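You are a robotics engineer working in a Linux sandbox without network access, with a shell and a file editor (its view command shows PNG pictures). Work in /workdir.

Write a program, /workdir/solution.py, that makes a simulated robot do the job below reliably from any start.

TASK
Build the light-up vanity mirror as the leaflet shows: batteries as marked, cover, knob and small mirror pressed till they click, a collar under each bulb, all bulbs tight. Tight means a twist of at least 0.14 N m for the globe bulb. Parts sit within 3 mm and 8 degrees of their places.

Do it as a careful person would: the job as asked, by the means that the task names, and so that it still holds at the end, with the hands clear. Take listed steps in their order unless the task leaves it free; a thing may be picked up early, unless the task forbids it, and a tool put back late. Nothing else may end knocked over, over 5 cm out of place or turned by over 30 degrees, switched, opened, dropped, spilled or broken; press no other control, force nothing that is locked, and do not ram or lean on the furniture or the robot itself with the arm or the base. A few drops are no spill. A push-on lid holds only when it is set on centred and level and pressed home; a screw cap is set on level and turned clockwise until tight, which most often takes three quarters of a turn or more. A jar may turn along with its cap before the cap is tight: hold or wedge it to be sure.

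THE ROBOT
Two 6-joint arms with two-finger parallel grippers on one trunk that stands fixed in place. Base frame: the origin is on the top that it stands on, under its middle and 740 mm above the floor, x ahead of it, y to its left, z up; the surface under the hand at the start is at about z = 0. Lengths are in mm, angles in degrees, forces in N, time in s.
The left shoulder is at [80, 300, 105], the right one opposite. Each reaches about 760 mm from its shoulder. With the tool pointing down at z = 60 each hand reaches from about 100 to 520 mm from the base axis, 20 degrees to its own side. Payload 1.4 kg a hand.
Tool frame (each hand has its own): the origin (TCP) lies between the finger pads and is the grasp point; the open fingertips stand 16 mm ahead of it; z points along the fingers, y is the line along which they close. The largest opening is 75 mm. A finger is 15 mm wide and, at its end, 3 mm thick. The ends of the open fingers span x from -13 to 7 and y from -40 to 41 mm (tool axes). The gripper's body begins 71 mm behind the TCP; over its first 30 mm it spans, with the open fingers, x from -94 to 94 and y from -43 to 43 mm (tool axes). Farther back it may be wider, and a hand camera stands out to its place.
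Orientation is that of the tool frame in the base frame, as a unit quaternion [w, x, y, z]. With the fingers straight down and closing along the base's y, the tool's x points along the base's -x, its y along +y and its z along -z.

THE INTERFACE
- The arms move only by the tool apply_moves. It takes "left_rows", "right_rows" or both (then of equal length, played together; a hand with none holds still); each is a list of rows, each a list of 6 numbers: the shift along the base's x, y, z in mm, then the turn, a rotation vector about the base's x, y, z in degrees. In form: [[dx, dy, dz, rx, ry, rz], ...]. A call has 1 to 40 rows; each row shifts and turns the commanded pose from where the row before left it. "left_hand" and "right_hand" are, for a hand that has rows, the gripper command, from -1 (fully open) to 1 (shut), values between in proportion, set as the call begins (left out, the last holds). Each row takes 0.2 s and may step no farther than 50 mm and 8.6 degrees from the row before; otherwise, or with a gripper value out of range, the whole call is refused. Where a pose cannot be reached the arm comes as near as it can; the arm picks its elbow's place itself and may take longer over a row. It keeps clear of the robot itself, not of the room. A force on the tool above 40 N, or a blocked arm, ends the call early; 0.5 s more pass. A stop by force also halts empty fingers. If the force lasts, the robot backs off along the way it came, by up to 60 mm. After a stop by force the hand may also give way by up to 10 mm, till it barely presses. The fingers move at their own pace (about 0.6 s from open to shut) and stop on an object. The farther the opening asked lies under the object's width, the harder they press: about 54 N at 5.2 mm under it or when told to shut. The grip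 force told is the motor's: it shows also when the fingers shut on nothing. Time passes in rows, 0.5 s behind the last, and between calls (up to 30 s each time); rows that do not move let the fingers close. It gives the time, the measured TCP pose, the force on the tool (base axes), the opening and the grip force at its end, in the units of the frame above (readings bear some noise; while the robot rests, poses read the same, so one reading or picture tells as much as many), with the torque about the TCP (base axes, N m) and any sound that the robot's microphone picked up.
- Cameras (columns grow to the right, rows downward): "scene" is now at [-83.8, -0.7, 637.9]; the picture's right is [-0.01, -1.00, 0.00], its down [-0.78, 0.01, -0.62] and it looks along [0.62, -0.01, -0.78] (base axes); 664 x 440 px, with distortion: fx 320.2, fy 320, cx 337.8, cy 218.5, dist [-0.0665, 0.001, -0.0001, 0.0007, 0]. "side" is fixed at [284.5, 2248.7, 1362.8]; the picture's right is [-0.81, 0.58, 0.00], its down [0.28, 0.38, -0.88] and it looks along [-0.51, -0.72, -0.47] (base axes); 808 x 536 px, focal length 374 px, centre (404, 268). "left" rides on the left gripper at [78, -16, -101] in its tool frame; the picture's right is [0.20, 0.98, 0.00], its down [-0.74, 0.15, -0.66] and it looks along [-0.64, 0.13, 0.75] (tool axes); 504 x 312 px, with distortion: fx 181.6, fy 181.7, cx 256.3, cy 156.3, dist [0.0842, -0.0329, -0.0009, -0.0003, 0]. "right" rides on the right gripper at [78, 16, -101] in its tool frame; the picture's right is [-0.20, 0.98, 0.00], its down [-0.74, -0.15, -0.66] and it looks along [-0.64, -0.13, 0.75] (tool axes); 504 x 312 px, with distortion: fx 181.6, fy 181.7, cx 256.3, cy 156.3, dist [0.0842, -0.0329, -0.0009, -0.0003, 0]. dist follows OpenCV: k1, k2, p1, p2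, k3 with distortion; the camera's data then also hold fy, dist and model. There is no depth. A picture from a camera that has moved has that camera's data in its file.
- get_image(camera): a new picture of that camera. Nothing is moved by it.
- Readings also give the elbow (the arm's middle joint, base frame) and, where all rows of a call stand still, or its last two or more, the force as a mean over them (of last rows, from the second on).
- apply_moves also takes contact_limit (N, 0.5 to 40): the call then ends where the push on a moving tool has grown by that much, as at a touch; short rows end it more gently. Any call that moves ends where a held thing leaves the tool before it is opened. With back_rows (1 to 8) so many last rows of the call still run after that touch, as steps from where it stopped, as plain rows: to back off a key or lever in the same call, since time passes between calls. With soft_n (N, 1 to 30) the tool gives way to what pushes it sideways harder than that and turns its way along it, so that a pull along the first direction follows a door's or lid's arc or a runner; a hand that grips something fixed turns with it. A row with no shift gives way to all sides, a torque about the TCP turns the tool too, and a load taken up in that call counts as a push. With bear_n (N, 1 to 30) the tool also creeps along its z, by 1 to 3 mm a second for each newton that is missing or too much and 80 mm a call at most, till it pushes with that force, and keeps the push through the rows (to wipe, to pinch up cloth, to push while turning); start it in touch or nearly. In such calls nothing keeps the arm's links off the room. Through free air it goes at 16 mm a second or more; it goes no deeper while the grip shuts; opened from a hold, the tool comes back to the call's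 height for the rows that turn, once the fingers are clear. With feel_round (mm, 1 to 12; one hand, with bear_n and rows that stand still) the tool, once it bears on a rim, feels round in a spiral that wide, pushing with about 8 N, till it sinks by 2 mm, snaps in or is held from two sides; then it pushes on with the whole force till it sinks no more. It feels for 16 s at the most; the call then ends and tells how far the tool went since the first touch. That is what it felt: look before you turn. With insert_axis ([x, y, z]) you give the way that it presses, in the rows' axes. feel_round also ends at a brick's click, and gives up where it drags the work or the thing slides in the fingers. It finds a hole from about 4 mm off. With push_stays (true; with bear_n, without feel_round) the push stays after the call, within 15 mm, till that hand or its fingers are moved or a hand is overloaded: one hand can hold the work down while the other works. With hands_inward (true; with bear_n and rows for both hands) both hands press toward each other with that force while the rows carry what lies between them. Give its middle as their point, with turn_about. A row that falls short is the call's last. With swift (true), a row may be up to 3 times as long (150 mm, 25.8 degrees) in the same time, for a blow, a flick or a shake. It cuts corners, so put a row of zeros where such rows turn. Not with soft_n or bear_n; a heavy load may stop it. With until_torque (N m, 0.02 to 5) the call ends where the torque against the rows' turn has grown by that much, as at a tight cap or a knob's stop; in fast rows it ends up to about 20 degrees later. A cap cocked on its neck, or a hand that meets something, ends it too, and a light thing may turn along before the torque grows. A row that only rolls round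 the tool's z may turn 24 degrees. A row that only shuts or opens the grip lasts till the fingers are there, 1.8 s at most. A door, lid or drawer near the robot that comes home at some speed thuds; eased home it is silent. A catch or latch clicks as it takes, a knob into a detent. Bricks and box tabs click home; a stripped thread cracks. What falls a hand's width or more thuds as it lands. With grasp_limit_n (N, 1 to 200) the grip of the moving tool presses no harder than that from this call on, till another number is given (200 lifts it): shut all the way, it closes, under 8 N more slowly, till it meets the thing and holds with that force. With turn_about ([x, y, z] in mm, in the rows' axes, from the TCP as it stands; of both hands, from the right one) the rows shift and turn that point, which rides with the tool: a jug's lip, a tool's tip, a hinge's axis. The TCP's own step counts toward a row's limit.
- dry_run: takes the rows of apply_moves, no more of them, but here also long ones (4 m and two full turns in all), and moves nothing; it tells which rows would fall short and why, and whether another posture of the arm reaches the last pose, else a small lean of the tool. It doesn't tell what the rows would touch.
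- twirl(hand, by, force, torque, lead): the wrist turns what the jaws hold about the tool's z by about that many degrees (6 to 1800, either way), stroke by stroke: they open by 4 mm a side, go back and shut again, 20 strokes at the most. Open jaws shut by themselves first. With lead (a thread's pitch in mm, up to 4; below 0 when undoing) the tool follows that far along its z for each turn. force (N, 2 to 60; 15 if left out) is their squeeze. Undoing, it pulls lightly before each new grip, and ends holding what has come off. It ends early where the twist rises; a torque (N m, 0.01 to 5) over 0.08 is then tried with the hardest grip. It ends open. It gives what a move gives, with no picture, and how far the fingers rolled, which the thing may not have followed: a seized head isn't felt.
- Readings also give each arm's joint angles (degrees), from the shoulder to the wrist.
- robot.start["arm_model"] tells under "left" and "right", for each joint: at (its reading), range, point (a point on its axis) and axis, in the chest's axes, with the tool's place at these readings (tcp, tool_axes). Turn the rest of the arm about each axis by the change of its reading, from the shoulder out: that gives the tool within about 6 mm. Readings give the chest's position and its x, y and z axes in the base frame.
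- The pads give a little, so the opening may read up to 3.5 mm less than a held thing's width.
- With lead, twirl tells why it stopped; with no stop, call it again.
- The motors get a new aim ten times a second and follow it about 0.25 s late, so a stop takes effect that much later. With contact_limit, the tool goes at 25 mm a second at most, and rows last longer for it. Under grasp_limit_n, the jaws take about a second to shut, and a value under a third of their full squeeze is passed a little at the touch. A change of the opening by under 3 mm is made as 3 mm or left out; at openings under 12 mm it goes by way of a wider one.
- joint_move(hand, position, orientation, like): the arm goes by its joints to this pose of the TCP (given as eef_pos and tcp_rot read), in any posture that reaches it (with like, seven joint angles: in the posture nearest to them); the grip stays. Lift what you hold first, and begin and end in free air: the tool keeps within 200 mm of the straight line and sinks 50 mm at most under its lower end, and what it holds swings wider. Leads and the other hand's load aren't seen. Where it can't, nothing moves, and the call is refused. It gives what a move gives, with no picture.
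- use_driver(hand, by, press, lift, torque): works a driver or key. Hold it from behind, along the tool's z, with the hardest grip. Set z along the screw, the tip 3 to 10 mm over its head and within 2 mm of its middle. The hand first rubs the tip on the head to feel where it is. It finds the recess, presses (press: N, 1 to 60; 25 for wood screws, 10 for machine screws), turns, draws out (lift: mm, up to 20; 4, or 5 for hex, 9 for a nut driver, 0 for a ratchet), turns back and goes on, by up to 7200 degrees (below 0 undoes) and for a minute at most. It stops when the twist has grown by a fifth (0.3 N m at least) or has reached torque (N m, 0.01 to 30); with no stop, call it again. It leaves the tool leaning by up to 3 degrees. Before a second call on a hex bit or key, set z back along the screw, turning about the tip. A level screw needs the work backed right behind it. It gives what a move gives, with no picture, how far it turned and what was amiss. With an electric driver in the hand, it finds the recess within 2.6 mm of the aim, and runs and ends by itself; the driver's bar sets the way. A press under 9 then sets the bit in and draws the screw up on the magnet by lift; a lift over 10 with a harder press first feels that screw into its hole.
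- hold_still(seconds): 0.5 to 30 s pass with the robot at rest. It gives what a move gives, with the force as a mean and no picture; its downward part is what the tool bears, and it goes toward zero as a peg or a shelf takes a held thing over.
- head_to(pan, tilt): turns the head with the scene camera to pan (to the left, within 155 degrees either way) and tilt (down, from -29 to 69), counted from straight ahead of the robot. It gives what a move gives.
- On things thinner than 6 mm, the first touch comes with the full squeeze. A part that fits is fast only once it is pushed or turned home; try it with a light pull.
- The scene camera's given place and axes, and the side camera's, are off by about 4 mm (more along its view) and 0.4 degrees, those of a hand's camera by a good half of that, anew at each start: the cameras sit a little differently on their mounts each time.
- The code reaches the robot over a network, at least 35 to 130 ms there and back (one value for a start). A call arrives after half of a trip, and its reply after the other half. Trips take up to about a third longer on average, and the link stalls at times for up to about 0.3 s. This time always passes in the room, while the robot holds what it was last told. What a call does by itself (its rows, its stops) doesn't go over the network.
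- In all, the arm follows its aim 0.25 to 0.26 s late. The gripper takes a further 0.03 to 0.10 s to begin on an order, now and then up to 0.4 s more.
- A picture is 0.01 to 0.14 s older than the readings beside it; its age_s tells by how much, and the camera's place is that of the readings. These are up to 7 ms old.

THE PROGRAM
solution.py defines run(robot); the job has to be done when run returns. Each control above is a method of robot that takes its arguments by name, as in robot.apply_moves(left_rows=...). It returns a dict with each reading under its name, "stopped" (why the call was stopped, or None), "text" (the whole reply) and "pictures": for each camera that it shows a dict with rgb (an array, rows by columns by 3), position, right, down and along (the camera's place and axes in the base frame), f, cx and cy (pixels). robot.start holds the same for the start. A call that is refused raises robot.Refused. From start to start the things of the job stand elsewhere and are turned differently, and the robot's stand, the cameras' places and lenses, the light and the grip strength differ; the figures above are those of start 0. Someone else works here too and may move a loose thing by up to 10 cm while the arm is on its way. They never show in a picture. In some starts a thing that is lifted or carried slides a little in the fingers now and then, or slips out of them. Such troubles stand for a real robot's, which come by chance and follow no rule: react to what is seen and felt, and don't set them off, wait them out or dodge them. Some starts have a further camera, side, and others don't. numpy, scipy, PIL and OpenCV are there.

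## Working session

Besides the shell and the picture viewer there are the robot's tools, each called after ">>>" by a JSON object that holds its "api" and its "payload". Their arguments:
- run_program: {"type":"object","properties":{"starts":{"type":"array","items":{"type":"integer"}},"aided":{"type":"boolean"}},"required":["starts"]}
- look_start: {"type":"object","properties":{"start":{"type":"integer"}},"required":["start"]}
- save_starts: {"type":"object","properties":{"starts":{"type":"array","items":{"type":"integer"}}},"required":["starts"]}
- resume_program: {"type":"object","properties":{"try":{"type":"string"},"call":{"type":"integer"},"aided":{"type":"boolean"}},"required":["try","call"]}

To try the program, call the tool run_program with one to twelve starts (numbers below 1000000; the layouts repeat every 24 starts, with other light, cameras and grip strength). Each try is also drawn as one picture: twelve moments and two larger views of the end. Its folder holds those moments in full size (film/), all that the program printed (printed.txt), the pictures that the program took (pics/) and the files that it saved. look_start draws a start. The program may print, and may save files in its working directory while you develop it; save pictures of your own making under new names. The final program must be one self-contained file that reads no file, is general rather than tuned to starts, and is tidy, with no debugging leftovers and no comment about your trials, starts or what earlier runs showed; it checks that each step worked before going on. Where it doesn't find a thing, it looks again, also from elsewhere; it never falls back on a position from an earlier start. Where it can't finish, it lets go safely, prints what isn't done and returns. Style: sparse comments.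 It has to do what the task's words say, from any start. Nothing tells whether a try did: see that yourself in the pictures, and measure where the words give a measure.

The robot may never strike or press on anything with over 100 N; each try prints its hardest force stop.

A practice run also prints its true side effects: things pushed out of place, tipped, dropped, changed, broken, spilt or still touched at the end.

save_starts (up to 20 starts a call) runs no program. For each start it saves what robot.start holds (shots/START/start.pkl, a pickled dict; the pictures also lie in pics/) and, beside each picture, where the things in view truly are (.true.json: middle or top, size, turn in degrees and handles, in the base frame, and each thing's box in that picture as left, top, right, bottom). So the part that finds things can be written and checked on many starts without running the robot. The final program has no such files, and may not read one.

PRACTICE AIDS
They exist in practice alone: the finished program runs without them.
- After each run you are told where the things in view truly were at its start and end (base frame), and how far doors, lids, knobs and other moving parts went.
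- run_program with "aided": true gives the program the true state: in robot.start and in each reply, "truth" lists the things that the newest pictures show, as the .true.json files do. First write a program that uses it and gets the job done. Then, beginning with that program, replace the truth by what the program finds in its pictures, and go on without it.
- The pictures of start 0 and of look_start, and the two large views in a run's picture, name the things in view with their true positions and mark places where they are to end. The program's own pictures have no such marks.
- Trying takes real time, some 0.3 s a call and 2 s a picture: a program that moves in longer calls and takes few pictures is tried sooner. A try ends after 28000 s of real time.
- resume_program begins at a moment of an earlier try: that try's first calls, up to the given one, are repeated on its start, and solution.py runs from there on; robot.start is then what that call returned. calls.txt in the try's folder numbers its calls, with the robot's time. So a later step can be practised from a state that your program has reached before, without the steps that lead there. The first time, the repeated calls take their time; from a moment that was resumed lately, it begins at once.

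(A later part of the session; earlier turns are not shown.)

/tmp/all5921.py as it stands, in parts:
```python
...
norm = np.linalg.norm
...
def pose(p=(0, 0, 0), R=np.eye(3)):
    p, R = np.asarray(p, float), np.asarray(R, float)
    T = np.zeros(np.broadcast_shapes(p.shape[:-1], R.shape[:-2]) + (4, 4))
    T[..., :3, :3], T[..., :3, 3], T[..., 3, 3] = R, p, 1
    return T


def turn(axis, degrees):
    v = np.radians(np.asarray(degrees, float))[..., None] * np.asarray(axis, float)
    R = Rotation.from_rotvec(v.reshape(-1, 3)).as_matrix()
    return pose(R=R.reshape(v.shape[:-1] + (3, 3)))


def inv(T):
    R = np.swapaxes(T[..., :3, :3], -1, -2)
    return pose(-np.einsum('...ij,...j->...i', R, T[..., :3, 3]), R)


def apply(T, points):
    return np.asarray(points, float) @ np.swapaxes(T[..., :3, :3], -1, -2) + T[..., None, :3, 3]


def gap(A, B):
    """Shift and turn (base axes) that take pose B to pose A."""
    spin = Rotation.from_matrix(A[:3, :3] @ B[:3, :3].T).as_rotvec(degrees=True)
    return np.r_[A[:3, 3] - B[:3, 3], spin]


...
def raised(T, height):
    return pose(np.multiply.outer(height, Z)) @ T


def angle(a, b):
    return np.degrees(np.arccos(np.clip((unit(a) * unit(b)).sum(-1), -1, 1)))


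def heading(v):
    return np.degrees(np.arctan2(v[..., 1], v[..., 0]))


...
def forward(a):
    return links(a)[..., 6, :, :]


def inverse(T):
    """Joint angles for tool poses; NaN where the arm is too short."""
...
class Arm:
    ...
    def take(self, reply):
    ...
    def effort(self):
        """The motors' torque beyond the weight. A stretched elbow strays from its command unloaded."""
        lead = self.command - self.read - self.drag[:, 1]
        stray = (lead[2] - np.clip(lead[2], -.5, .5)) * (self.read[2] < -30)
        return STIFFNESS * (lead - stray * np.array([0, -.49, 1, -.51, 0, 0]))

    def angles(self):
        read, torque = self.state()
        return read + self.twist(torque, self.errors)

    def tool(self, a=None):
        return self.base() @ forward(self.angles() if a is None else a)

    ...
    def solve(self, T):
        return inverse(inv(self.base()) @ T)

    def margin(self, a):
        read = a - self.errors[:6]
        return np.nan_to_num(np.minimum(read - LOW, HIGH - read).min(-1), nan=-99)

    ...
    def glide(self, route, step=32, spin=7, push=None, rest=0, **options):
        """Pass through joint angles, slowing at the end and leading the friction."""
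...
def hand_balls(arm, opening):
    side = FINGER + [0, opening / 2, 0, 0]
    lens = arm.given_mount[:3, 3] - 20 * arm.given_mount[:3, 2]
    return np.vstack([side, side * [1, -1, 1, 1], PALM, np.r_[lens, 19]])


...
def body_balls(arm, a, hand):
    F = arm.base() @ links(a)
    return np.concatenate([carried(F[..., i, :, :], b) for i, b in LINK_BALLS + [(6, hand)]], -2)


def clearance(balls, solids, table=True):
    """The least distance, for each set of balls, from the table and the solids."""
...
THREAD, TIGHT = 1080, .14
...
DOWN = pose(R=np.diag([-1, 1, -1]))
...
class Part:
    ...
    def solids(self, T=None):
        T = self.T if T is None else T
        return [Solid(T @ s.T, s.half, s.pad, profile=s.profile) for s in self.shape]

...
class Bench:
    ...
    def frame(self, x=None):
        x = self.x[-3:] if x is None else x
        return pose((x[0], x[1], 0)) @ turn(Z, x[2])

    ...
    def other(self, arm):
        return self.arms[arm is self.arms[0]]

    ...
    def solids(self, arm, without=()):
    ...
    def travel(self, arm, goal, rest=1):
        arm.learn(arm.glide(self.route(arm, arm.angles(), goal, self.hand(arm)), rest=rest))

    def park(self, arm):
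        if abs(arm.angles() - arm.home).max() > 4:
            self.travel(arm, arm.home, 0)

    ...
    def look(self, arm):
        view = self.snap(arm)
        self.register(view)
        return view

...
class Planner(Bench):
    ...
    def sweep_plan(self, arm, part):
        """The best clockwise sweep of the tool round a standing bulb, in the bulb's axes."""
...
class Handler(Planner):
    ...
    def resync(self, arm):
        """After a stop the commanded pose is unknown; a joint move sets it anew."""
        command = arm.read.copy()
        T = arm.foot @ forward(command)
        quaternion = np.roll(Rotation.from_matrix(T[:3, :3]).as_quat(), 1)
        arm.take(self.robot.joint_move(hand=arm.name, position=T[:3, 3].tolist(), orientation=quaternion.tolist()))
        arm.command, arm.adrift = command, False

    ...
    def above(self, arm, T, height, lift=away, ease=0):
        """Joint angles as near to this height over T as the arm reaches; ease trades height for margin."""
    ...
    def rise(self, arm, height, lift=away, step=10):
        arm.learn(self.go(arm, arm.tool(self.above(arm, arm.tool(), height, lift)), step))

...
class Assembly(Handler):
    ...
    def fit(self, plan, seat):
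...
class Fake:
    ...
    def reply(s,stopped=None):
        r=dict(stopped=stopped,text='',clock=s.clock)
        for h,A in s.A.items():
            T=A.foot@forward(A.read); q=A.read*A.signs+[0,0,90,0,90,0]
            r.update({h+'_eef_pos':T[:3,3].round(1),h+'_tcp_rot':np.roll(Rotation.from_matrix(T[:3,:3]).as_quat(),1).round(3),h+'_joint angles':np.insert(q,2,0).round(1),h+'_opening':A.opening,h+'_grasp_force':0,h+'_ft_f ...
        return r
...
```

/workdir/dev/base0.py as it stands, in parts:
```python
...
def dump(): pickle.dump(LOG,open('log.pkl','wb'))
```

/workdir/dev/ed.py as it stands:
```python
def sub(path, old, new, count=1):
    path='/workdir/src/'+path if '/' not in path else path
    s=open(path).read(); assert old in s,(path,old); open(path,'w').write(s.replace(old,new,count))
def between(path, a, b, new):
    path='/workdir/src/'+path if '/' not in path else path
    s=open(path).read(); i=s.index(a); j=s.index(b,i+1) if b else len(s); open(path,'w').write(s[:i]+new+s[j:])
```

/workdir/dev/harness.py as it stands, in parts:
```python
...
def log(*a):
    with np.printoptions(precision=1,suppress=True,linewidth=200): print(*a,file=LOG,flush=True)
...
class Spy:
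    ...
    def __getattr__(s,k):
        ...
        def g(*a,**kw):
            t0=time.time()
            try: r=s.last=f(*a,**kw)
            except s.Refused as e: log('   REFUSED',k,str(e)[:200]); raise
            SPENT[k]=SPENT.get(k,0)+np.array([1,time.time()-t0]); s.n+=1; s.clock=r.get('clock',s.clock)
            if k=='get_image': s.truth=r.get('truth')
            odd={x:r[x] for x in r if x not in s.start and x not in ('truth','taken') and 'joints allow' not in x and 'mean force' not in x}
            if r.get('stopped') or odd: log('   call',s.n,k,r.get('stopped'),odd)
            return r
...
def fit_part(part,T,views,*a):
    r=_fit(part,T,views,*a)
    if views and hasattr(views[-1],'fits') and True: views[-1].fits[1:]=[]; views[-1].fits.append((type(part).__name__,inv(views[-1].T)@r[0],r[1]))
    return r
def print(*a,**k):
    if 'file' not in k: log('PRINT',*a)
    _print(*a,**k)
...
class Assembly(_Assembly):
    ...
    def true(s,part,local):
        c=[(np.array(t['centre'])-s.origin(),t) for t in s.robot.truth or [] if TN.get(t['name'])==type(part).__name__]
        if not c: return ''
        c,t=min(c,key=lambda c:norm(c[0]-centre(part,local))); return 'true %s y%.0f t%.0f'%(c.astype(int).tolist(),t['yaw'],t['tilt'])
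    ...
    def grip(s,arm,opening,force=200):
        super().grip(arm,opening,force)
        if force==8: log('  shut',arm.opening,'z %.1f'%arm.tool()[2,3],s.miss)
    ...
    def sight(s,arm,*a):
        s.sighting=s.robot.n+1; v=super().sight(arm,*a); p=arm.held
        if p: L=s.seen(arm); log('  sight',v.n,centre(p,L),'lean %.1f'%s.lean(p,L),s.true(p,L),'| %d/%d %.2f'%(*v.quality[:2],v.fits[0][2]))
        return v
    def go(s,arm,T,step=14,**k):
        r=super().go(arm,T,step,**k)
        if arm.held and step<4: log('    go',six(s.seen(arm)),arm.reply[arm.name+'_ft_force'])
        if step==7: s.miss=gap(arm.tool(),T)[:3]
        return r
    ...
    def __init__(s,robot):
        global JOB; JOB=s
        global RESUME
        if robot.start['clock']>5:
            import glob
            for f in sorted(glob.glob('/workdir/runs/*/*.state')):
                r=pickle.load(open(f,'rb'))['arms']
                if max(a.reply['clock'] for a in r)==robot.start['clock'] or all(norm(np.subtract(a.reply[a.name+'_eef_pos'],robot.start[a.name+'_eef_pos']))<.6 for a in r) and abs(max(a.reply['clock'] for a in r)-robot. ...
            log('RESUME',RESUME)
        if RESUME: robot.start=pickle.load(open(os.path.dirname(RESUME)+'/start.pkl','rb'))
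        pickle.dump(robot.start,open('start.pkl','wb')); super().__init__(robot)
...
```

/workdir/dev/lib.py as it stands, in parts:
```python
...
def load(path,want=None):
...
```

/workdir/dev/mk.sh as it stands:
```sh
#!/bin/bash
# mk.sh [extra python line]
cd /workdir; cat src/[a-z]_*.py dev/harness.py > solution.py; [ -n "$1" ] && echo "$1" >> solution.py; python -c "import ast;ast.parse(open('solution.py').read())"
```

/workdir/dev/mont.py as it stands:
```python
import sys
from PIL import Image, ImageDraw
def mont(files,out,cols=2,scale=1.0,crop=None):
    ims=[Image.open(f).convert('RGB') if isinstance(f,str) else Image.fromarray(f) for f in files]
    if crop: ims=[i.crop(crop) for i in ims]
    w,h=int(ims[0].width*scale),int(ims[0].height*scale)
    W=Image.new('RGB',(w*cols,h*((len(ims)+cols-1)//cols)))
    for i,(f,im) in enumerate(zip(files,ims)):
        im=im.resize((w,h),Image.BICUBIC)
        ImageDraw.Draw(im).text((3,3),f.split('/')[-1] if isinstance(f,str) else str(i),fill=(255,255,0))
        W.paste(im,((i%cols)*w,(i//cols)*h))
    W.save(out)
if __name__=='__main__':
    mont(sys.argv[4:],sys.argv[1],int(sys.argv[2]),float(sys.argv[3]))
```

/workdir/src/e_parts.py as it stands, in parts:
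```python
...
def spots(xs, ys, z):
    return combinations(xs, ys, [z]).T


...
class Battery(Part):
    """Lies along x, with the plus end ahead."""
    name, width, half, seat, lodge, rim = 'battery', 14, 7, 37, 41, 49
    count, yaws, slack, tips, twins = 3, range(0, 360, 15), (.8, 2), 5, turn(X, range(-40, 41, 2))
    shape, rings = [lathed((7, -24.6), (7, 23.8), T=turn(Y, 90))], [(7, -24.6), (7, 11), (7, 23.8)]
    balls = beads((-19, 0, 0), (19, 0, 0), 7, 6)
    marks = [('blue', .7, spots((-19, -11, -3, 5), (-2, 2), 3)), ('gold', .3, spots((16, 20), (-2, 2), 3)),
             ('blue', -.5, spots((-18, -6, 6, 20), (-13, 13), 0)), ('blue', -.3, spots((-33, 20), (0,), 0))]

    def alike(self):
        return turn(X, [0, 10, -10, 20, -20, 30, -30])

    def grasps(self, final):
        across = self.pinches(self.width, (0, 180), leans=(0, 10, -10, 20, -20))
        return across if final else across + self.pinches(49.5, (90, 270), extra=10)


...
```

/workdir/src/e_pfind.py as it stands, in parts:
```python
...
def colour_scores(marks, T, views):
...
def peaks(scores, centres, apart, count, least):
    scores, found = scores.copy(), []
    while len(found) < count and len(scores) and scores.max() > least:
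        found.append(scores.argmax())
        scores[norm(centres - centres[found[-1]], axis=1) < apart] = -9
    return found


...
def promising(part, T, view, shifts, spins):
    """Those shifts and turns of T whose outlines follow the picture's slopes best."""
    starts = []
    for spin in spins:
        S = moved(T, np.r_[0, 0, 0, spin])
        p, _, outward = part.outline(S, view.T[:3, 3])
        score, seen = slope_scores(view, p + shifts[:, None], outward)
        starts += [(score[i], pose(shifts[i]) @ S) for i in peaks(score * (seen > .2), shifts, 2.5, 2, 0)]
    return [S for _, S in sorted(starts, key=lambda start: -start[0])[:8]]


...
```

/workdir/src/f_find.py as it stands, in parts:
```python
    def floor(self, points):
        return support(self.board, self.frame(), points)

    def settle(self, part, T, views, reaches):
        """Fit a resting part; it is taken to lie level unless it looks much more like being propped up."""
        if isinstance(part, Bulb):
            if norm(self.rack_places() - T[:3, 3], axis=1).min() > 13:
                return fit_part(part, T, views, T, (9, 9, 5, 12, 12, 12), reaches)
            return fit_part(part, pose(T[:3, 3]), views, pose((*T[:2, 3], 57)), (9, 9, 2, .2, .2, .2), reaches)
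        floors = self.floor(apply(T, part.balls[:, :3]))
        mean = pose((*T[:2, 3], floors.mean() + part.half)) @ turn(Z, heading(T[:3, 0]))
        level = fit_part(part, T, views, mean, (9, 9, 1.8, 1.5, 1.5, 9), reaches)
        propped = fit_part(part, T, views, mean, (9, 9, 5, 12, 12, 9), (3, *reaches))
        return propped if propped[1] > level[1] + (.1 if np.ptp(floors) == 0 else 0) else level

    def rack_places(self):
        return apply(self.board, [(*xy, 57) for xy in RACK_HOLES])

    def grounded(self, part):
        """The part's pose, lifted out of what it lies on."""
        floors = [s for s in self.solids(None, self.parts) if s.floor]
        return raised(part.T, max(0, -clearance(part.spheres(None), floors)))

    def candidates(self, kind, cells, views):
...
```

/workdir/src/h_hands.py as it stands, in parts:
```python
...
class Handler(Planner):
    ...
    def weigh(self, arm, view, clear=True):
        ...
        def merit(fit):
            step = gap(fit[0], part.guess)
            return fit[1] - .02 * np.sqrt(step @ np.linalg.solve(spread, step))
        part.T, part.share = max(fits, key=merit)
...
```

```bash
cd /workdir; cat > /tmp/e.py <<'E'
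exec(open('/workdir/dev/ed.py').read())
sub('e_pfind.py',"""        starts += [(score[i], pose(shifts[i]) @ S) for i in peaks(score * (seen > .2), shifts, 2.5, 2, 0)]
    return [S for _, S in sorted(starts, key=lambda start: -start[0])[:8]]""","""        score = score * (seen > .2) + .3 * colour_scores(part.marks, pose(shifts) @ S, [view]) - .002 * norm(spin)
        starts += [(score[i], pose(shifts[i]) @ S) for i in peaks(score, shifts, 2.5, 3, 0)]
    return [S for _, S in sorted(starts, key=lambda start: -start[0])[:14]]""")
sub('h_hands.py',"            return fit[1] - .02 * np.sqrt(step @ np.linalg.solve(spread, step))","""            return (fit[1] + .3 * colour_scores(part.marks, fit[0][None], [near])[0]
                    - .02 * np.sqrt(step @ np.linalg.solve(spread, step)))""")
sub('e_parts.py',"""    marks = [('blue', .7, spots((-19, -11, -3, 5), (-2, 2), 3)), ('gold', .3, spots((16, 20), (-2, 2), 3)),
             ('blue', -.5, spots((-18, -6, 6, 20), (-13, 13), 0)), ('blue', -.3, spots((-33, 20), (0,), 0))]""","""    marks = [('blue', .7, spots((-21, -13, -3, 7.5), (-1, 1), 6)), ('gold', .3, spots((14.5, 21), (-1, 1), 6)),
             ('blue', -.5, spots((-18, -6, 6, 20), (-13, 13), 0)), ('blue', -.3, spots((-29, 14.5), (0,), 6))]""")
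E
cp src/e_parts.py /tmp/e_parts.bak; python /tmp/e.py; time python dev/c5.py 1 | sed -E 's/ +/ /g'
```

```text
Battery 6 153 1 d [-1. -6. 5.] err [-1.5 -4.8 17.1] 0.56 ref 0.67
Knob 6 369 1 d [ 2. -7. 10.] err [ 1.5 -2.5 7.8] 0.67 ref 0.65
Battery 2 68 0 d [ 1. 1. -3.] err [ 1.4 -2.4 6.6] 0.54 ref 0.52
Battery 2 68 1 d [ 1. -4. -11.] err [ 0.4 -7.8 -17.1] 0.48 ref 0.52
Battery 2 68 1 d [ 2. -7. 10.] err [ 0.8 -4.4 9.9] 0.53 ref 0.52
Battery 2 152 0 d [ 3. -3. 1.] err [ 2. -2.9 1.1] 0.42 ref 0.55
Battery 2 152 1 d [ 0. -7. 7.] err [ 0.4 -3.4 6.7] 0.48 ref 0.55
Battery 2 178 1 d [ 1. -7. -6.] err [ 2. -3.4 -0. ] 0.78 ref 0.71
Cover 2 207 1 d [ 2. -6. 11.] err [ 0.7 -4.1 -2. ] 0.72 ref 0.71
Cover 2 210 1 d [ 2. -6. -9.] err [ 1.2 -3.5 -3. ] 0.71 ref 0.71
Battery 5 97 1 d [ 2. -8. 13.] err [ 2.5 -0.6 17.1] 0.57 ref 0.59
('Battery', 0) 22 med [0.96 0.54] bad 2 [(2, 68), (2, 152)]
('Battery', 1) 44 med [0.89 0.63] bad 6 [(6, 153), (2, 68), (2, 68), (2, 152), (2, 178), (5, 97)]
('Collar', 0) 20 med [0.64 0.15] bad 0 []
('Collar', 1) 40 med [0.9 0.23] bad 0 []
('Cover', 0) 6 med [1.06 0.27] bad 0 []
('Cover', 1) 12 med [1.36 0.54] bad 2 [(2, 207), (2, 210)]
('Knob', 0) 4 med [0.6 1.63] bad 0 []
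('Knob', 1) 8 med [1.21 3.76] bad 1 [(6, 369)]
('Mirror', 0) 4 med [0.95 0.73] bad 0 []
('Mirror', 1) 8 med [1.24 0.58] bad 0 []
real	0m20.707s
user	0m20.688s
sys	0m0.195s
```

```bash
cd /workdir; dev/mk.sh "MAXT=3; ONLY=lambda i:i<14"
```

```text
(no output)
```

>>> {"api": "resume_program", "payload": {"try": "023_start0", "call": 479, "aided": true}}

```text
start 0: the program crashed; ended at 853 s after 0 calls; force stops 0; side effects: none; picture: runs/024_start0/film.png
truly, at the start (base frame, mm): bulb collar middle [201.0, 398.0, 17.0], turned 180.0 degrees; bulb collar middle [307.0, 410.0, 17.0], turned -89.0 degrees; bulb collar middle [408.0, 375.0, 17.0], turned -135.0 degrees; bulb collar middle [250.0, -248.0, 17.0], turned -90.0 degrees; bulb collar middle [345.0, -224.0, 17.0], turned -96.0 degrees; bulb collar middle [420.0, -248.0, 17.0], turned -90.0 degrees; globe bulb middle [172.0, 198.0, 16.0], turned -32.0 degrees; globe bulb middle [478.0, 317.0, 25.0], turned -104.0 degrees; globe bulb middle [420.0, 310.0, 44.0], turned -90.0 degrees; globe bulb middle [450.0, -377.0, 21.0], turned -100.0 degrees; globe bulb middle [502.0, -255.0, 25.0], turned -39.0 degrees; globe bulb middle [420.0, -170.0, 44.0], turned -90.0 degrees; battery middle [232.0, -385.0, 12.0], turned -77.0 degrees; battery middle [281.0, -323.0, 15.0], turned -90.0 degrees; battery middle [322.0, -402.0, 7.0], turned 29.0 degrees; battery cover middle [393.0, 493.0, 18.0], turned 3.0 degrees
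truly, at the end (base frame, mm): bulb collar middle [371.0, 208.0, 39.0], turned 72.0 degrees; bulb collar middle [441.0, 208.0, 39.0], turned 141.0 degrees; bulb collar middle [371.0, -67.0, 39.0], turned 179.0 degrees; bulb collar middle [442.0, -68.0, 39.0], turned -45.0 degrees; bulb collar middle [300.0, -68.0, 39.0], turned 26.0 degrees; bulb collar middle [300.0, 208.0, 39.0], turned 17.0 degrees; globe bulb middle [172.0, 197.0, 16.0], turned -32.0 degrees; globe bulb middle [478.0, 317.0, 25.0], turned -104.0 degrees; globe bulb middle [420.0, 310.0, 44.0], turned -90.0 degrees; globe bulb middle [450.0, -377.0, 21.0], turned -81.0 degrees; globe bulb middle [502.0, -255.0, 25.0], turned -38.0 degrees; globe bulb middle [420.0, -170.0, 44.0], turned -90.0 degrees; battery cover middle [245.0, 102.0, 40.0], turned -90.0 degrees; dimmer knob middle [245.0, -45.0, 39.0], turned -60.0 degrees; magnifying mirror middle [323.0, 8.0, 40.0], turned -172.0 degrees; mirror frame middle [345.0, 70.0, 29.0], turned -90.0 degrees
E=f
       ~~~^^^^^^^^^^^^^^^^^^^^^^^^^^^^^
  File "solution.py", line 1931, in <genexpr>
    if max(a.reply['clock'] for a in r)==robot.start['clock'] or all(norm(np.subtract(a.reply[a.name+'_eef_pos'],robot.start[a.name+'_eef_pos']))<.6 for a in r) and abs(max(a.reply['clock'] for a in r)-robot.start['clock'])<9: RESUME=f
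           ^^^^^^^
AttributeError: 'dict' object has no attribute 'reply'

Traceback (most recent call last):
  File "solution.py", line 1943, in run
    B=JOB; log('END call',B.robot.n,'clock',B.robot.clock,'real %.0f'%(time.time()-t),'cpu %.0f'%time.process_time(),SPENT)
                          ^^^^^^^
AttributeError: 'Assembly' object has no attribute 'robot'. Did you mean: 'room'?
```

```bash
cd /workdir; rm -f runs/0[01]*/*.state runs/02[0-2]*/*.state; dev/mk.sh "MAXT=3; ONLY=lambda i:i<14"
```

```text
(no output)
```

>>> {"api": "resume_program", "payload": {"try": "023_start0", "call": 479, "aided": true}}

```text
start 0: the program crashed; ended at 853 s after 0 calls; force stops 0; side effects: none; picture: runs/025_start0/film.png
truly, at the start (base frame, mm): bulb collar middle [201.0, 398.0, 17.0], turned 180.0 degrees; bulb collar middle [307.0, 410.0, 17.0], turned -89.0 degrees; bulb collar middle [408.0, 375.0, 17.0], turned -135.0 degrees; bulb collar middle [250.0, -248.0, 17.0], turned -90.0 degrees; bulb collar middle [345.0, -224.0, 17.0], turned -96.0 degrees; bulb collar middle [420.0, -248.0, 17.0], turned -90.0 degrees; globe bulb middle [172.0, 198.0, 16.0], turned -32.0 degrees; globe bulb middle [478.0, 317.0, 25.0], turned -104.0 degrees; globe bulb middle [420.0, 310.0, 44.0], turned -90.0 degrees; globe bulb middle [450.0, -377.0, 21.0], turned -100.0 degrees; globe bulb middle [502.0, -255.0, 25.0], turned -39.0 degrees; globe bulb middle [420.0, -170.0, 44.0], turned -90.0 degrees; battery middle [232.0, -385.0, 12.0], turned -77.0 degrees; battery middle [281.0, -323.0, 15.0], turned -90.0 degrees; battery middle [322.0, -402.0, 7.0], turned 29.0 degrees; battery cover middle [393.0, 493.0, 18.0], turned 3.0 degrees
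truly, at the end (base frame, mm): bulb collar middle [371.0, 208.0, 39.0], turned 72.0 degrees; bulb collar middle [441.0, 208.0, 39.0], turned 141.0 degrees; bulb collar middle [371.0, -67.0, 39.0], turned 179.0 degrees; bulb collar middle [442.0, -68.0, 39.0], turned -45.0 degrees; bulb collar middle [300.0, -68.0, 39.0], turned 26.0 degrees; bulb collar middle [300.0, 208.0, 39.0], turned 17.0 degrees; globe bulb middle [172.0, 197.0, 16.0], turned -32.0 degrees; globe bulb middle [478.0, 317.0, 25.0], turned -104.0 degrees; globe bulb middle [420.0, 310.0, 44.0], turned -90.0 degrees; globe bulb middle [450.0, -377.0, 21.0], turned -81.0 degrees; globe bulb middle [502.0, -255.0, 25.0], turned -38.0 degrees; globe bulb middle [420.0, -170.0, 44.0], turned -90.0 degrees; battery cover middle [245.0, 102.0, 40.0], turned -90.0 degrees; dimmer knob middle [245.0, -45.0, 39.0], turned -60.0 degrees; magnifying mirror middle [323.0, 8.0, 40.0], turned -172.0 degrees; mirror frame middle [345.0, 70.0, 29.0], turned -90.0 degrees

                                                     ~~~~~~~~~~~~~~~~^^^^^^^
  File "solution.py", line 920, in __init__
    self.arms = [Arm(robot, 'left', self.x[:n]), Arm(robot, 'right', self.x[n:2 * n])]
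                 ~~~^^^^^^^^^^^^^^^^^^^^^^^^^^^
  File "solution.py", line 166, in __init__
    shot = robot.start['pictures'][name]
           ~~~~~~~~~~~~~~~~~~~~~~~^^^^^^
KeyError: 'left'

Traceback (most recent call last):
  File "solution.py", line 1945, in run
    pickle.dump(dict(views=out,x=B.x,P=B.P,board=B.board,white=[a.white for a in B.arms],lens=[a.lens for a in B.arms],mount=[a.given_mount for a in B.arms]),open('log.pkl','wb'))
                                                 ^^^^^^^
AttributeError: 'Assembly' object has no attribute 'board'
```

```bash
cd /workdir; cat runs/025_start0/log.txt | head -3; cat > /tmp/t.py <<'E'
exec(open('/workdir/dev/lib.py').read())
s=pickle.load(open('runs/025_start0/start.pkl','rb')); print(s['clock'],s['left_eef_pos'],s['right_eef_pos'])
for a in pickle.load(open('runs/023_start0/479.state','rb'))['arms']: print(a.reply['clock'],a.reply['left_eef_pos'],a.reply['right_eef_pos'])
E
python /tmp/t.py; sed -n 476,481p runs/023_start0/calls.txt; ls runs/025_start0
```

```text
RESUME None
Traceback (most recent call last):
  File "solution.py", line 1941, in run
852.8 [272.9, 401.2, 270.1] [304.7, -77.2, 92.9]
821.6 [273.2, 400.6, 267.8] [260.7, -396.3, 268.0]
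852.7 [272.9, 401.1, 270.0] [305.2, -77.6, 92.9]
476 849.3 s get_image
477 850.3 s apply_moves
478 852.7 s apply_moves
479 852.8 s get_image
480 859.3 s apply_moves
481 864.5 s apply_moves
calls.txt
film
film.png
log.txt
pics
printed.txt
solution.py
start.pkl
```

```bash
cd /workdir; cat > /tmp/e.py <<'E'
exec(open('/workdir/dev/ed.py').read())
between('dev/harness.py',"            for f in sorted(glob.glob(","            log('RESUME'","""            def dist(f):
                r=max((a.reply for a in pickle.load(open(f,'rb'))['arms']),key=lambda r:r['clock'])
                return abs(r['clock']-robot.start['clock'])+sum(norm(np.subtract(r[k],robot.start[k])) for k in ('left_eef_pos','right_eef_pos'))
            RESUME=min(glob.glob('/workdir/runs/*/*.state'),key=dist)
""")
E
python /tmp/e.py; dev/mk.sh "MAXT=3; ONLY=lambda i:i<14"; cat > /tmp/t.py <<'E'
import pickle,runpy,os
os.makedirs('/tmp/w',exist_ok=True); os.chdir('/tmp/w')
class R:
    class Refused(Exception): pass
    start=pickle.load(open('/workdir/runs/025_start0/start.pkl','rb'))
    def apply_moves(s,**k): raise KeyError('moved')
runpy.run_path('/workdir/solution.py')['run'](R())
print(open('log.txt').read()[:600])
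E
python /tmp/t.py
```

```text
ame}_rows': rows[i:i + 40]}, **options))
              ~~~~~~~~~~~~~~~~~~~~~~^^^^^^^^^^^^^^^^^^^^^^^^^^^^^^^^^^^^^^^^^^^^^^^^^^^^
  File "/workdir/solution.py", line 1844, in g
    try: r=s.last=f(*a,**kw)
                  ~^^^^^^^^^
  File "/tmp/t.py", line 6, in apply_moves
    def apply_moves(s,**k): raise KeyError('moved')
                            ^^^^^^^^^^^^^^^^^^^^^^^
KeyError: 'moved'

RESUME /workdir/runs/023_start0/479.state
== seat 12 bulb call 479 clock 0 frame [353.4  71.5   0.2] [[29, 27, 16, 44, 50, 32], [0, -26, 26, -32, 1, -6]] [[22, 29, 32, 65, 36, 41], [-9, 12, -14, -32, 0, 3]]
PLAN bulb left cost 14 spread 60 tilts 4 25 [  75.1  238.8   57.2 -119.9   25.8] -> [ 97. 138.  78.] 2s call 479
Traceback (most recent call last):
  File "/workdir/solution.py", line 1942, in run
    try: _run(Spy(robot))
         ~~~~^^^^^^^^^^^^
  File "/workdir/solution.py", line 1821, in run
    job.fill(seat)
    ~~~~~~~~^^^^^^
  File "/workdir/solution.py", line 1923, in fill
    sup
```

>>> {"api": "resume_program", "payload": {"try": "023_start0", "call": 479, "aided": true}}

```text
start 0: the program ran to its end; ended at 1248 s after 158 calls; force stops 0; side effects: none; picture: runs/026_start0/film.png
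truly, at the start (base frame, mm): bulb collar middle [201.0, 398.0, 17.0], turned 180.0 degrees; bulb collar middle [307.0, 410.0, 17.0], turned -89.0 degrees; bulb collar middle [408.0, 375.0, 17.0], turned -135.0 degrees; bulb collar middle [250.0, -248.0, 17.0], turned -90.0 degrees; bulb collar middle [345.0, -224.0, 17.0], turned -96.0 degrees; bulb collar middle [420.0, -248.0, 17.0], turned -90.0 degrees; globe bulb middle [172.0, 198.0, 16.0], turned -32.0 degrees; globe bulb middle [478.0, 317.0, 25.0], turned -104.0 degrees; globe bulb middle [420.0, 310.0, 44.0], turned -90.0 degrees; globe bulb middle [450.0, -377.0, 21.0], turned -100.0 degrees; globe bulb middle [502.0, -255.0, 25.0], turned -39.0 degrees; globe bulb middle [420.0, -170.0, 44.0], turned -90.0 degrees; battery middle [232.0, -385.0, 12.0], turned -77.0 degrees; battery middle [281.0, -323.0, 15.0], turned -90.0 degrees; battery middle [322.0, -402.0, 7.0], turned 29.0 degrees; battery cover middle [393.0, 493.0, 18.0], turned 3.0 degrees
truly, at the end (base frame, mm): bulb collar middle [371.0, 208.0, 39.0], turned 72.0 degrees; bulb collar middle [442.0, 208.0, 39.0], turned 141.0 degrees; bulb collar middle [371.0, -67.0, 39.0], turned 179.0 degrees; bulb collar middle [442.0, -68.0, 39.0], turned -45.0 degrees; bulb collar middle [301.0, -68.0, 39.0], turned 26.0 degrees; bulb collar middle [300.0, 208.0, 39.0], turned 17.0 degrees; globe bulb middle [172.0, 197.0, 16.0], turned -32.0 degrees; globe bulb middle [478.0, 317.0, 25.0], turned -104.0 degrees; globe bulb middle [442.0, 208.0, 70.0], turned 77.0 degrees; globe bulb middle [451.0, -377.0, 21.0], turned -63.0 degrees; globe bulb middle [502.0, -255.0, 25.0], turned -38.0 degrees; globe bulb middle [442.0, -68.0, 65.0], turned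 -62.0 degrees; battery cover middle [245.0, 102.0, 40.0], turned -90.0 degrees; dimmer knob middle [245.0, -45.0, 39.0], turned -60.0 degrees; magnifying mirror middle [323.0, 8.0, 40.0], turned -172.0 degrees; mirror frame middle [345.0, 70.0, 29.0], turned -90.0 degrees
trying again: the bulb lies otherwise
trying again: the bulb lies otherwise
trying again: the right arm was stopped: stopped in row 16 (right hand): the held thing left the tool; the commanded pose is now the measured one
trying again: no hold on the bulb
job.fill(seat)
    ~~~~~~~~^^^^^^
  File "solution.py", line 1923, in fill
    super().fill(seat)
    ~~~~~~~~~~~~^^^^^^
  File "solution.py", line 1793, in fill
    self.recover()
    ~~~~~~~~~~~~^^
  File "solution.py", line 1910, in recover
    if TROUBLES>MAXT: raise RuntimeError('too many troubles')
                      ^^^^^^^^^^^^^^^^^^^^^^^^^^^^^^^^^^^^^^^
RuntimeError: too many troubles
```

```bash
cd /workdir; sed -E 's/ \[\[.*//; s/ +/ /g' runs/026_start0/log.txt | cut -c1-170
```

```text
RESUME /workdir/runs/023_start0/479.state
== seat 12 bulb call 479 clock 0 frame [353.4 71.5 0.2]
PLAN bulb left cost 14 spread 60 tilts 4 25 [ 75.1 238.8 57.2 -119.9 25.8] -> [ 97. 138. 78.] 2s call 479
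 spot 483 0.79 [ 74.9 239.7 44.4] t0 true [75, 240, 44] y-90 t0
PRINT trying again: the bulb lies otherwise
PLAN bulb left cost 16 spread 60 tilts 25 25 [ 74.9 240. 57.4 -120.2 0. ] -> [ 97. 138. 78.] 2s call 485
 spot 488 0.59 [ 75. 240.2 44.1] t0 true [75, 240, 44] y-90 t0
 spot 490 0.64 [ 75. 239.7 43.8] t0 true [75, 240, 44] y-90 t0
 shut 39.1 z 58.8 [0.3 1.2 2.6]
 weigh 495 [-0.5 0. -1.5 -0.7 -4.9 0.3] 0.78 38.8
 sight 497 [ 97.5 139. 106.9] lean 1.7 true [98, 139, 106] y-180 t5 | 59/78 0.74
 sight 499 [ 98. 138.1 92.4] lean 0.7 true [98, 138, 92] y-180 t4 | 55/71 0.64
 peck 2 [ 97. 138. 96.] -> [ 97.3 136.3 91.6 149.9 0.9] [-2.2, 0.2, 0.3]
 go [ 96.8 137.2 87. 150.9 0.3] [6.3, -0.1, 5.2]
 sight 503 [ 97.1 137.2 73.6] lean 1.2 true [97, 138, 73] y-179 t0 | 45/62 0.60
 screw left True idle 0.15 0.08 0.22 0.21
 confirm 524 True 0.33 [ 0.4 0.5 -0.1] 4.6 true [97, 138, 70] y77 t0
== seat 13 bulb call 524 clock 965.9 frame [353.5 71.2 0.2]
PLAN bulb right cost 25 spread 60 tilts 20 20 [ 75.3 -239.2 56.5 -149. 26.7] -> [ 97. -138. 78.] 2s call 524
 spot 528 0.75 [ 74.7 -239.6 44. ] t0 true [75, -240, 44] y-90 t0
PRINT trying again: the bulb lies otherwise
PLAN bulb right cost 15 spread 60 tilts 25 25 [ 75. -239.5 57. -148.2 0. ] -> [ 97. -138. 78.] 2s call 531
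 spot 535 0.69 [ 75.8 -239.2 43.7] t0 true [75, -240, 44] y-90 t0
 spot 537 0.62 [ 76.3 -239.8 43.4] t0 true [75, -240, 44] y-90 t0
 shut 39.3 z 58.4 [ 0.1 -0.3 0.5]
 weigh 542 [-0.1 0.1 -2.2 0.3 -3.7 -0. ] 0.66 38.8
 sight 544 [ 97.5 -141.1 104. ] lean 0.5 true [97, -142, 104] y-62 t4 | 62/81 0.60
 sight 546 [ 96.8 -137.5 88. ] lean 0.6 true [96, -139, 88] y-62 t4 | 55/74 0.62
 peck 4 [ 97. -138. 96.] -> [ 98.9 -136.6 91. -120.2 0.5] [-2.6, -0.8, 0.7]
 go [ 97.6 -136.4 87.3 -120. 0.4] [5.8, 2.5, 6.3]
 sight 552 [ 97.4 -136.7 74.2] lean 5.4 true [97, -137, 74] y-62 t4 | 38/64 0.62
 call 602 apply_moves stopped in row 16 (right hand): the held thing left the tool; the commanded pose is now the measured one {'stopped in row 16 (right hand)': 'the hel
PRINT trying again: the right arm was stopped: stopped in row 16 (right hand): the held thing left the tool; the commanded pose is now the measured one
SCAN 102 call 617 col22(87,-167,40)
PLAN bulb left cost 33 spread 60 tilts 25 45 [-182.3 120.4 20.8 -121.3 69.2] -> [ 97. -138. 78.] 1s call 617
 spot 621 0.76 [-172.8 127.5 16.6] t65 true [-173, 127, 16] y-32 t74
 spot 623 0.68 [-173.3 127. 13.7] t64 true [-173, 127, 16] y-32 t74
 call 624 apply_moves None {'left hand out of reach, approached as far as the arm can': "row 4 (row 4: the arm would meet the robot's body; short by 4.0 mm and 0.0 degree
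PRINT trying again: no hold on the bulb
Traceback (most recent call last):
 File "solution.py", line 1942, in run
 try: _run(Spy(robot))
 ~~~~^^^^^^^^^^^^
 File "solution.py", line 1821, in run
 job.fill(seat)
 ~~~~~~~~^^^^^^
 File "solution.py", line 1923, in fill
 super().fill(seat)
 ~~~~~~~~~~~~^^^^^^
 File "solution.py", line 1793, in fill
 self.recover()
 ~~~~~~~~~~~~^^
 File "solution.py", line 1910, in recover
 if TROUBLES>MAXT: raise RuntimeError('too many troubles')
 ^^^^^^^^^^^^^^^^^^^^^^^^^^^^^^^^^^^^^^^
RuntimeError: too many troubles

END call 637 clock 1248.0 real 544 cpu 13 {'apply_moves': array([131. , 518.1]), 'get_image': array([26. , 12.6]), 'joint_move': array([1. , 0.4])}
```

```bash
cd /workdir; sed -n '75,125p' runs/026_start0/calls.txt | awk '{printf "%s:%s ",$1,$2}'; echo; cat > /tmp/e.py <<'E'
exec(open('/workdir/dev/ed.py').read())
between('f_find.py',"        if isinstance(part, Bulb):\n            if norm(self.rack","    def rack_places(",'''        floors = self.floor(apply(T, part.balls[:, :3]))
        mean = pose((*T[:2, 3], floors.mean() + part.half)) @ turn(Z, heading(T[:3, 0]))
        loose = mean
        if isinstance(part, Bulb):
            if norm(self.rack_places() - T[:3, 3], axis=1).min() < 13:
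                return fit_part(part, pose(T[:3, 3]), views, pose((*T[:2, 3], 57)), (9, 9, 2, .2, .2, .2), reaches)
            tilt = np.degrees(np.arccos(np.clip((floors[0] - floors[-1] + 12.2) / 43, -1, 1)))
            loose, mean = T, pose((*T[:2, 3], floors[0] + part.half)) @ turn(Z, heading(T[:3, 2])) @ turn(Y, tilt)
            T = pose(T[:3, 3], mean[:3, :3])
        level = fit_part(part, T, views, mean, (9, 9, 1.8, 1.5, 1.5, 9), reaches)
        propped = fit_part(part, pose(T[:3, 3], loose[:3, :3]), views, loose, (9, 9, 5, 12, 12, 9), (3, *reaches))
        return propped if propped[1] > level[1] + (.1 if np.ptp(floors) == 0 else 0) else level

''')
sub('f_find.py',"""        propped = fit_part(part, pose(T[:3, 3], loose[:3, :3]), views, loose,""","""        propped = fit_part(part, start, views, loose,""")
sub('f_find.py',"        loose = mean\n","        start, loose = T, mean\n")
sub('dev/harness.py',"            if r.get('stopped') or odd: log('   call',s.n,k,r.get('stopped'),odd)","            if k!='dry_run' and (r.get('stopped') or odd): log('   call',s.n,k,odd or r.get('stopped'))")
E
python /tmp/e.py; cat > dev/x8.py <<'E'
def probe(s):
    out=[]; rng=np.random.default_rng(0)
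    for arm in s.arms: s.park(arm)
    arm=s.arms[0]
    while len(out)<700:
        T=pose((rng.uniform(20,330),rng.uniform(-60,520),rng.uniform(15,140)))@turn(Z,rng.uniform(0,360))@turn(Y,55*np.sqrt(rng.uniform()))@turn(Z,rng.uniform(0,360))@DOWN
        a=inverse(inv(arm.foot)@T)
        if arm.margin(a+arm.errors[:6])<1: continue
        if clearance(body_balls(arm,a+arm.errors[:6],hand_balls(arm,60)),s.solids(None)[:5],False)<-5: continue
        if norm((T-arm.foot)[:2,3])>210 and norm(T[:2,3])>260: continue
        P=forward(np.linspace(arm.command,a,9)); r=s.robot.r.dry_run(left_rows=[gap(b,c).tolist() for b,c in zip(P[1:],P)])
        out.append((a,r['text']))
    pickle.dump(out,open('probe.pkl','wb'))
def screw(self,part):
    (merit, G), arm = max(((self.sweep_plan(arm, part), arm) for arm in self.arms), key=lambda o: o[0][0])
    swept, depth = 5 * (len(G) - 1), part.lodge - part.seat
    log('  sweep',arm.name,swept,'tilt',angle(G[0][:3,2],-Z))
    sweep = lambda turned: raised(self.frame() @ part.place @ G, depth * max(0, 1 - turned / THREAD))
    self.park(self.other(arm)); self.travel(arm, self.above(arm, sweep(0)[0], 50)); self.grip(arm, 54); self.sight(arm)
    self.go(arm, inv(arm.fix) @ sweep(0)[0], 8)
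    def stroke(T,**k):
        a=arm.solve(inv(arm.fix)@T); a0=arm.tool()
        try: arm.glide(a,rest=1,**k); st=False
        except Trouble: st=True; log(arm.reply['text'][:260].replace('\n',' / '))
        tw=0 if st else arm.effort()@(a[-1]-a[-2])/5
        g=gap(arm.tool(),a0)
        log('   stroke',st,'rolled %.0f'%g[5],'tw %.2f'%tw,arm.reply[arm.name+'_wrist_torque'],arm.reply[arm.name+'_ft_force'],arm.opening,(inv(self.frame()@part.place)@arm.fix@arm.tool())[:3,3])
        return st,-g[5]
    stroke(sweep(0),until_torque=.17); turned=0; firm=0
    while turned<1500 and firm<3:
        if arm.adrift: self.resync(arm)
        a=arm.solve(inv(arm.fix)@sweep(turned)); k=norm(a-arm.angles(),axis=1).argmin(); arm.glide(a[k::-1],rest=1)
        self.grip(arm,0,14)
        st,d=stroke(sweep(turned+swept/2),until_torque=.17); turned+=d%360 if d<-30 else d; firm=firm+1 if st else 0
        if arm.adrift:
            arm.take(self.robot.apply_moves(**{arm.name+'_rows':[[0]*6],arm.name+'_hand':1-52/37.5},grasp_limit_n=200))
        else: self.grip(arm,52)
        self.look(arm); log('     turned %.0f'%turned,self.true(part,part.place))
    if arm.adrift: self.resync(arm)
    self.rise(arm, 50, step=8)
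    return arm,True
Assembly.screw=screw
_prep=Assembly.prepare
def prep(s):
    _prep(s)
    if PROBE: probe(s)
    for p in s.loose():
        if isinstance(p,Bulb) and p.T[2,3]>52: p.T=pose(p.T[:3,3])
Assembly.prepare=prep
E
dev/mk.sh "$(cat dev/x8.py); PROBE=True; MAXT=3; ONLY=lambda i:i<15"
```

```text
75:188.5 76:190.7 77:193.2 78:194.1 79:195.3 80:196.5 81:198.8 82:199.8 83:201.0 84:202.2 85:204.5 86:205.5 87:206.7 88:207.7 89:209.3 90:210.3 91:211.5 92:212.7 93:214.5 94:215.4 95:216.6 96:217.6 97:219.9 98:220.9 99:222.1 100:223.1 101:224.9 102:225.9 103:227.2 104:228.2 105:230.4 106:235.1 107:239.0 108:239.1 109:242.8 110:247.1 111:247.2 112:249.2 113:249.3 114:251.8 115:251.8 116:261.8 117:262.6 118:263.6 119:263.6 120:265.9 121:266.0 122:268.0 123:270.2 124:271.5 125:273.5 
```

>>> {"api": "resume_program", "payload": {"try": "023_start0", "call": 479, "aided": true}}

```text
start 0: the program ran to its end; ended at 1873 s after 1200 calls; force stops 0; side effects: none; picture: runs/027_start0/film.png
truly, at the start (base frame, mm): bulb collar middle [201.0, 398.0, 17.0], turned 180.0 degrees; bulb collar middle [307.0, 410.0, 17.0], turned -89.0 degrees; bulb collar middle [408.0, 375.0, 17.0], turned -135.0 degrees; bulb collar middle [250.0, -248.0, 17.0], turned -90.0 degrees; bulb collar middle [345.0, -224.0, 17.0], turned -96.0 degrees; bulb collar middle [420.0, -248.0, 17.0], turned -90.0 degrees; globe bulb middle [172.0, 198.0, 16.0], turned -32.0 degrees; globe bulb middle [478.0, 317.0, 25.0], turned -104.0 degrees; globe bulb middle [420.0, 310.0, 44.0], turned -90.0 degrees; globe bulb middle [450.0, -377.0, 21.0], turned -100.0 degrees; globe bulb middle [502.0, -255.0, 25.0], turned -39.0 degrees; globe bulb middle [420.0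, -170.0, 44.0], turned -90.0 degrees; battery middle [232.0, -385.0, 12.0], turned -77.0 degrees; battery middle [281.0, -323.0, 15.0], turned -90.0 degrees; battery middle [322.0, -402.0, 7.0], turned 29.0 degrees; battery cover middle [393.0, 493.0, 18.0], turned 3.0 degrees
truly, at the end (base frame, mm): bulb collar middle [375.0, 207.0, 39.0], turned 72.0 degrees; bulb collar middle [446.0, 206.0, 39.0], turned 141.0 degrees; bulb collar middle [371.0, -68.0, 39.0], turned 178.0 degrees; bulb collar middle [442.0, -70.0, 39.0], turned -46.0 degrees; bulb collar middle [301.0, -68.0, 39.0], turned 25.0 degrees; bulb collar middle [304.0, 208.0, 39.0], turned 17.0 degrees; globe bulb middle [172.0, 197.0, 16.0], turned -32.0 degrees; globe bulb middle [485.0, 314.0, 25.0], turned -51.0 degrees; globe bulb middle [446.0, 206.0, 65.0], turned -158.0 degrees; globe bulb middle [452.0, -378.0, 21.0], turned -45.0 degrees; globe bulb middle [502.0, -255.0, 25.0], turned -38.0 degrees; globe bulb middle [442.0, -70.0, 65.0], turned -29.0 degrees; battery cover middle [248.0, 102.0, 40.0], turned -90.0 degrees; dimmer knob middle [246.0, -45.0, 39.0], turned -61.0 degrees; magnifying mirror middle [324.0, 7.0, 40.0], turned -172.0 degrees; mirror frame middle [347.0, 69.0, 29.0], turned -91.0 degrees
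trying again: the bulb does not go in
trying again: no hold on the bulb
trying again: no hold on the bulb
trying again: no hold on the bulb
job.fill(seat)
    ~~~~~~~~^^^^^^
  File "solution.py", line 1926, in fill
    super().fill(seat)
    ~~~~~~~~~~~~^^^^^^
  File "solution.py", line 1796, in fill
    self.recover()
    ~~~~~~~~~~~~^^
  File "solution.py", line 1913, in recover
    if TROUBLES>MAXT: raise RuntimeError('too many troubles')
                      ^^^^^^^^^^^^^^^^^^^^^^^^^^^^^^^^^^^^^^^
RuntimeError: too many troubles
```

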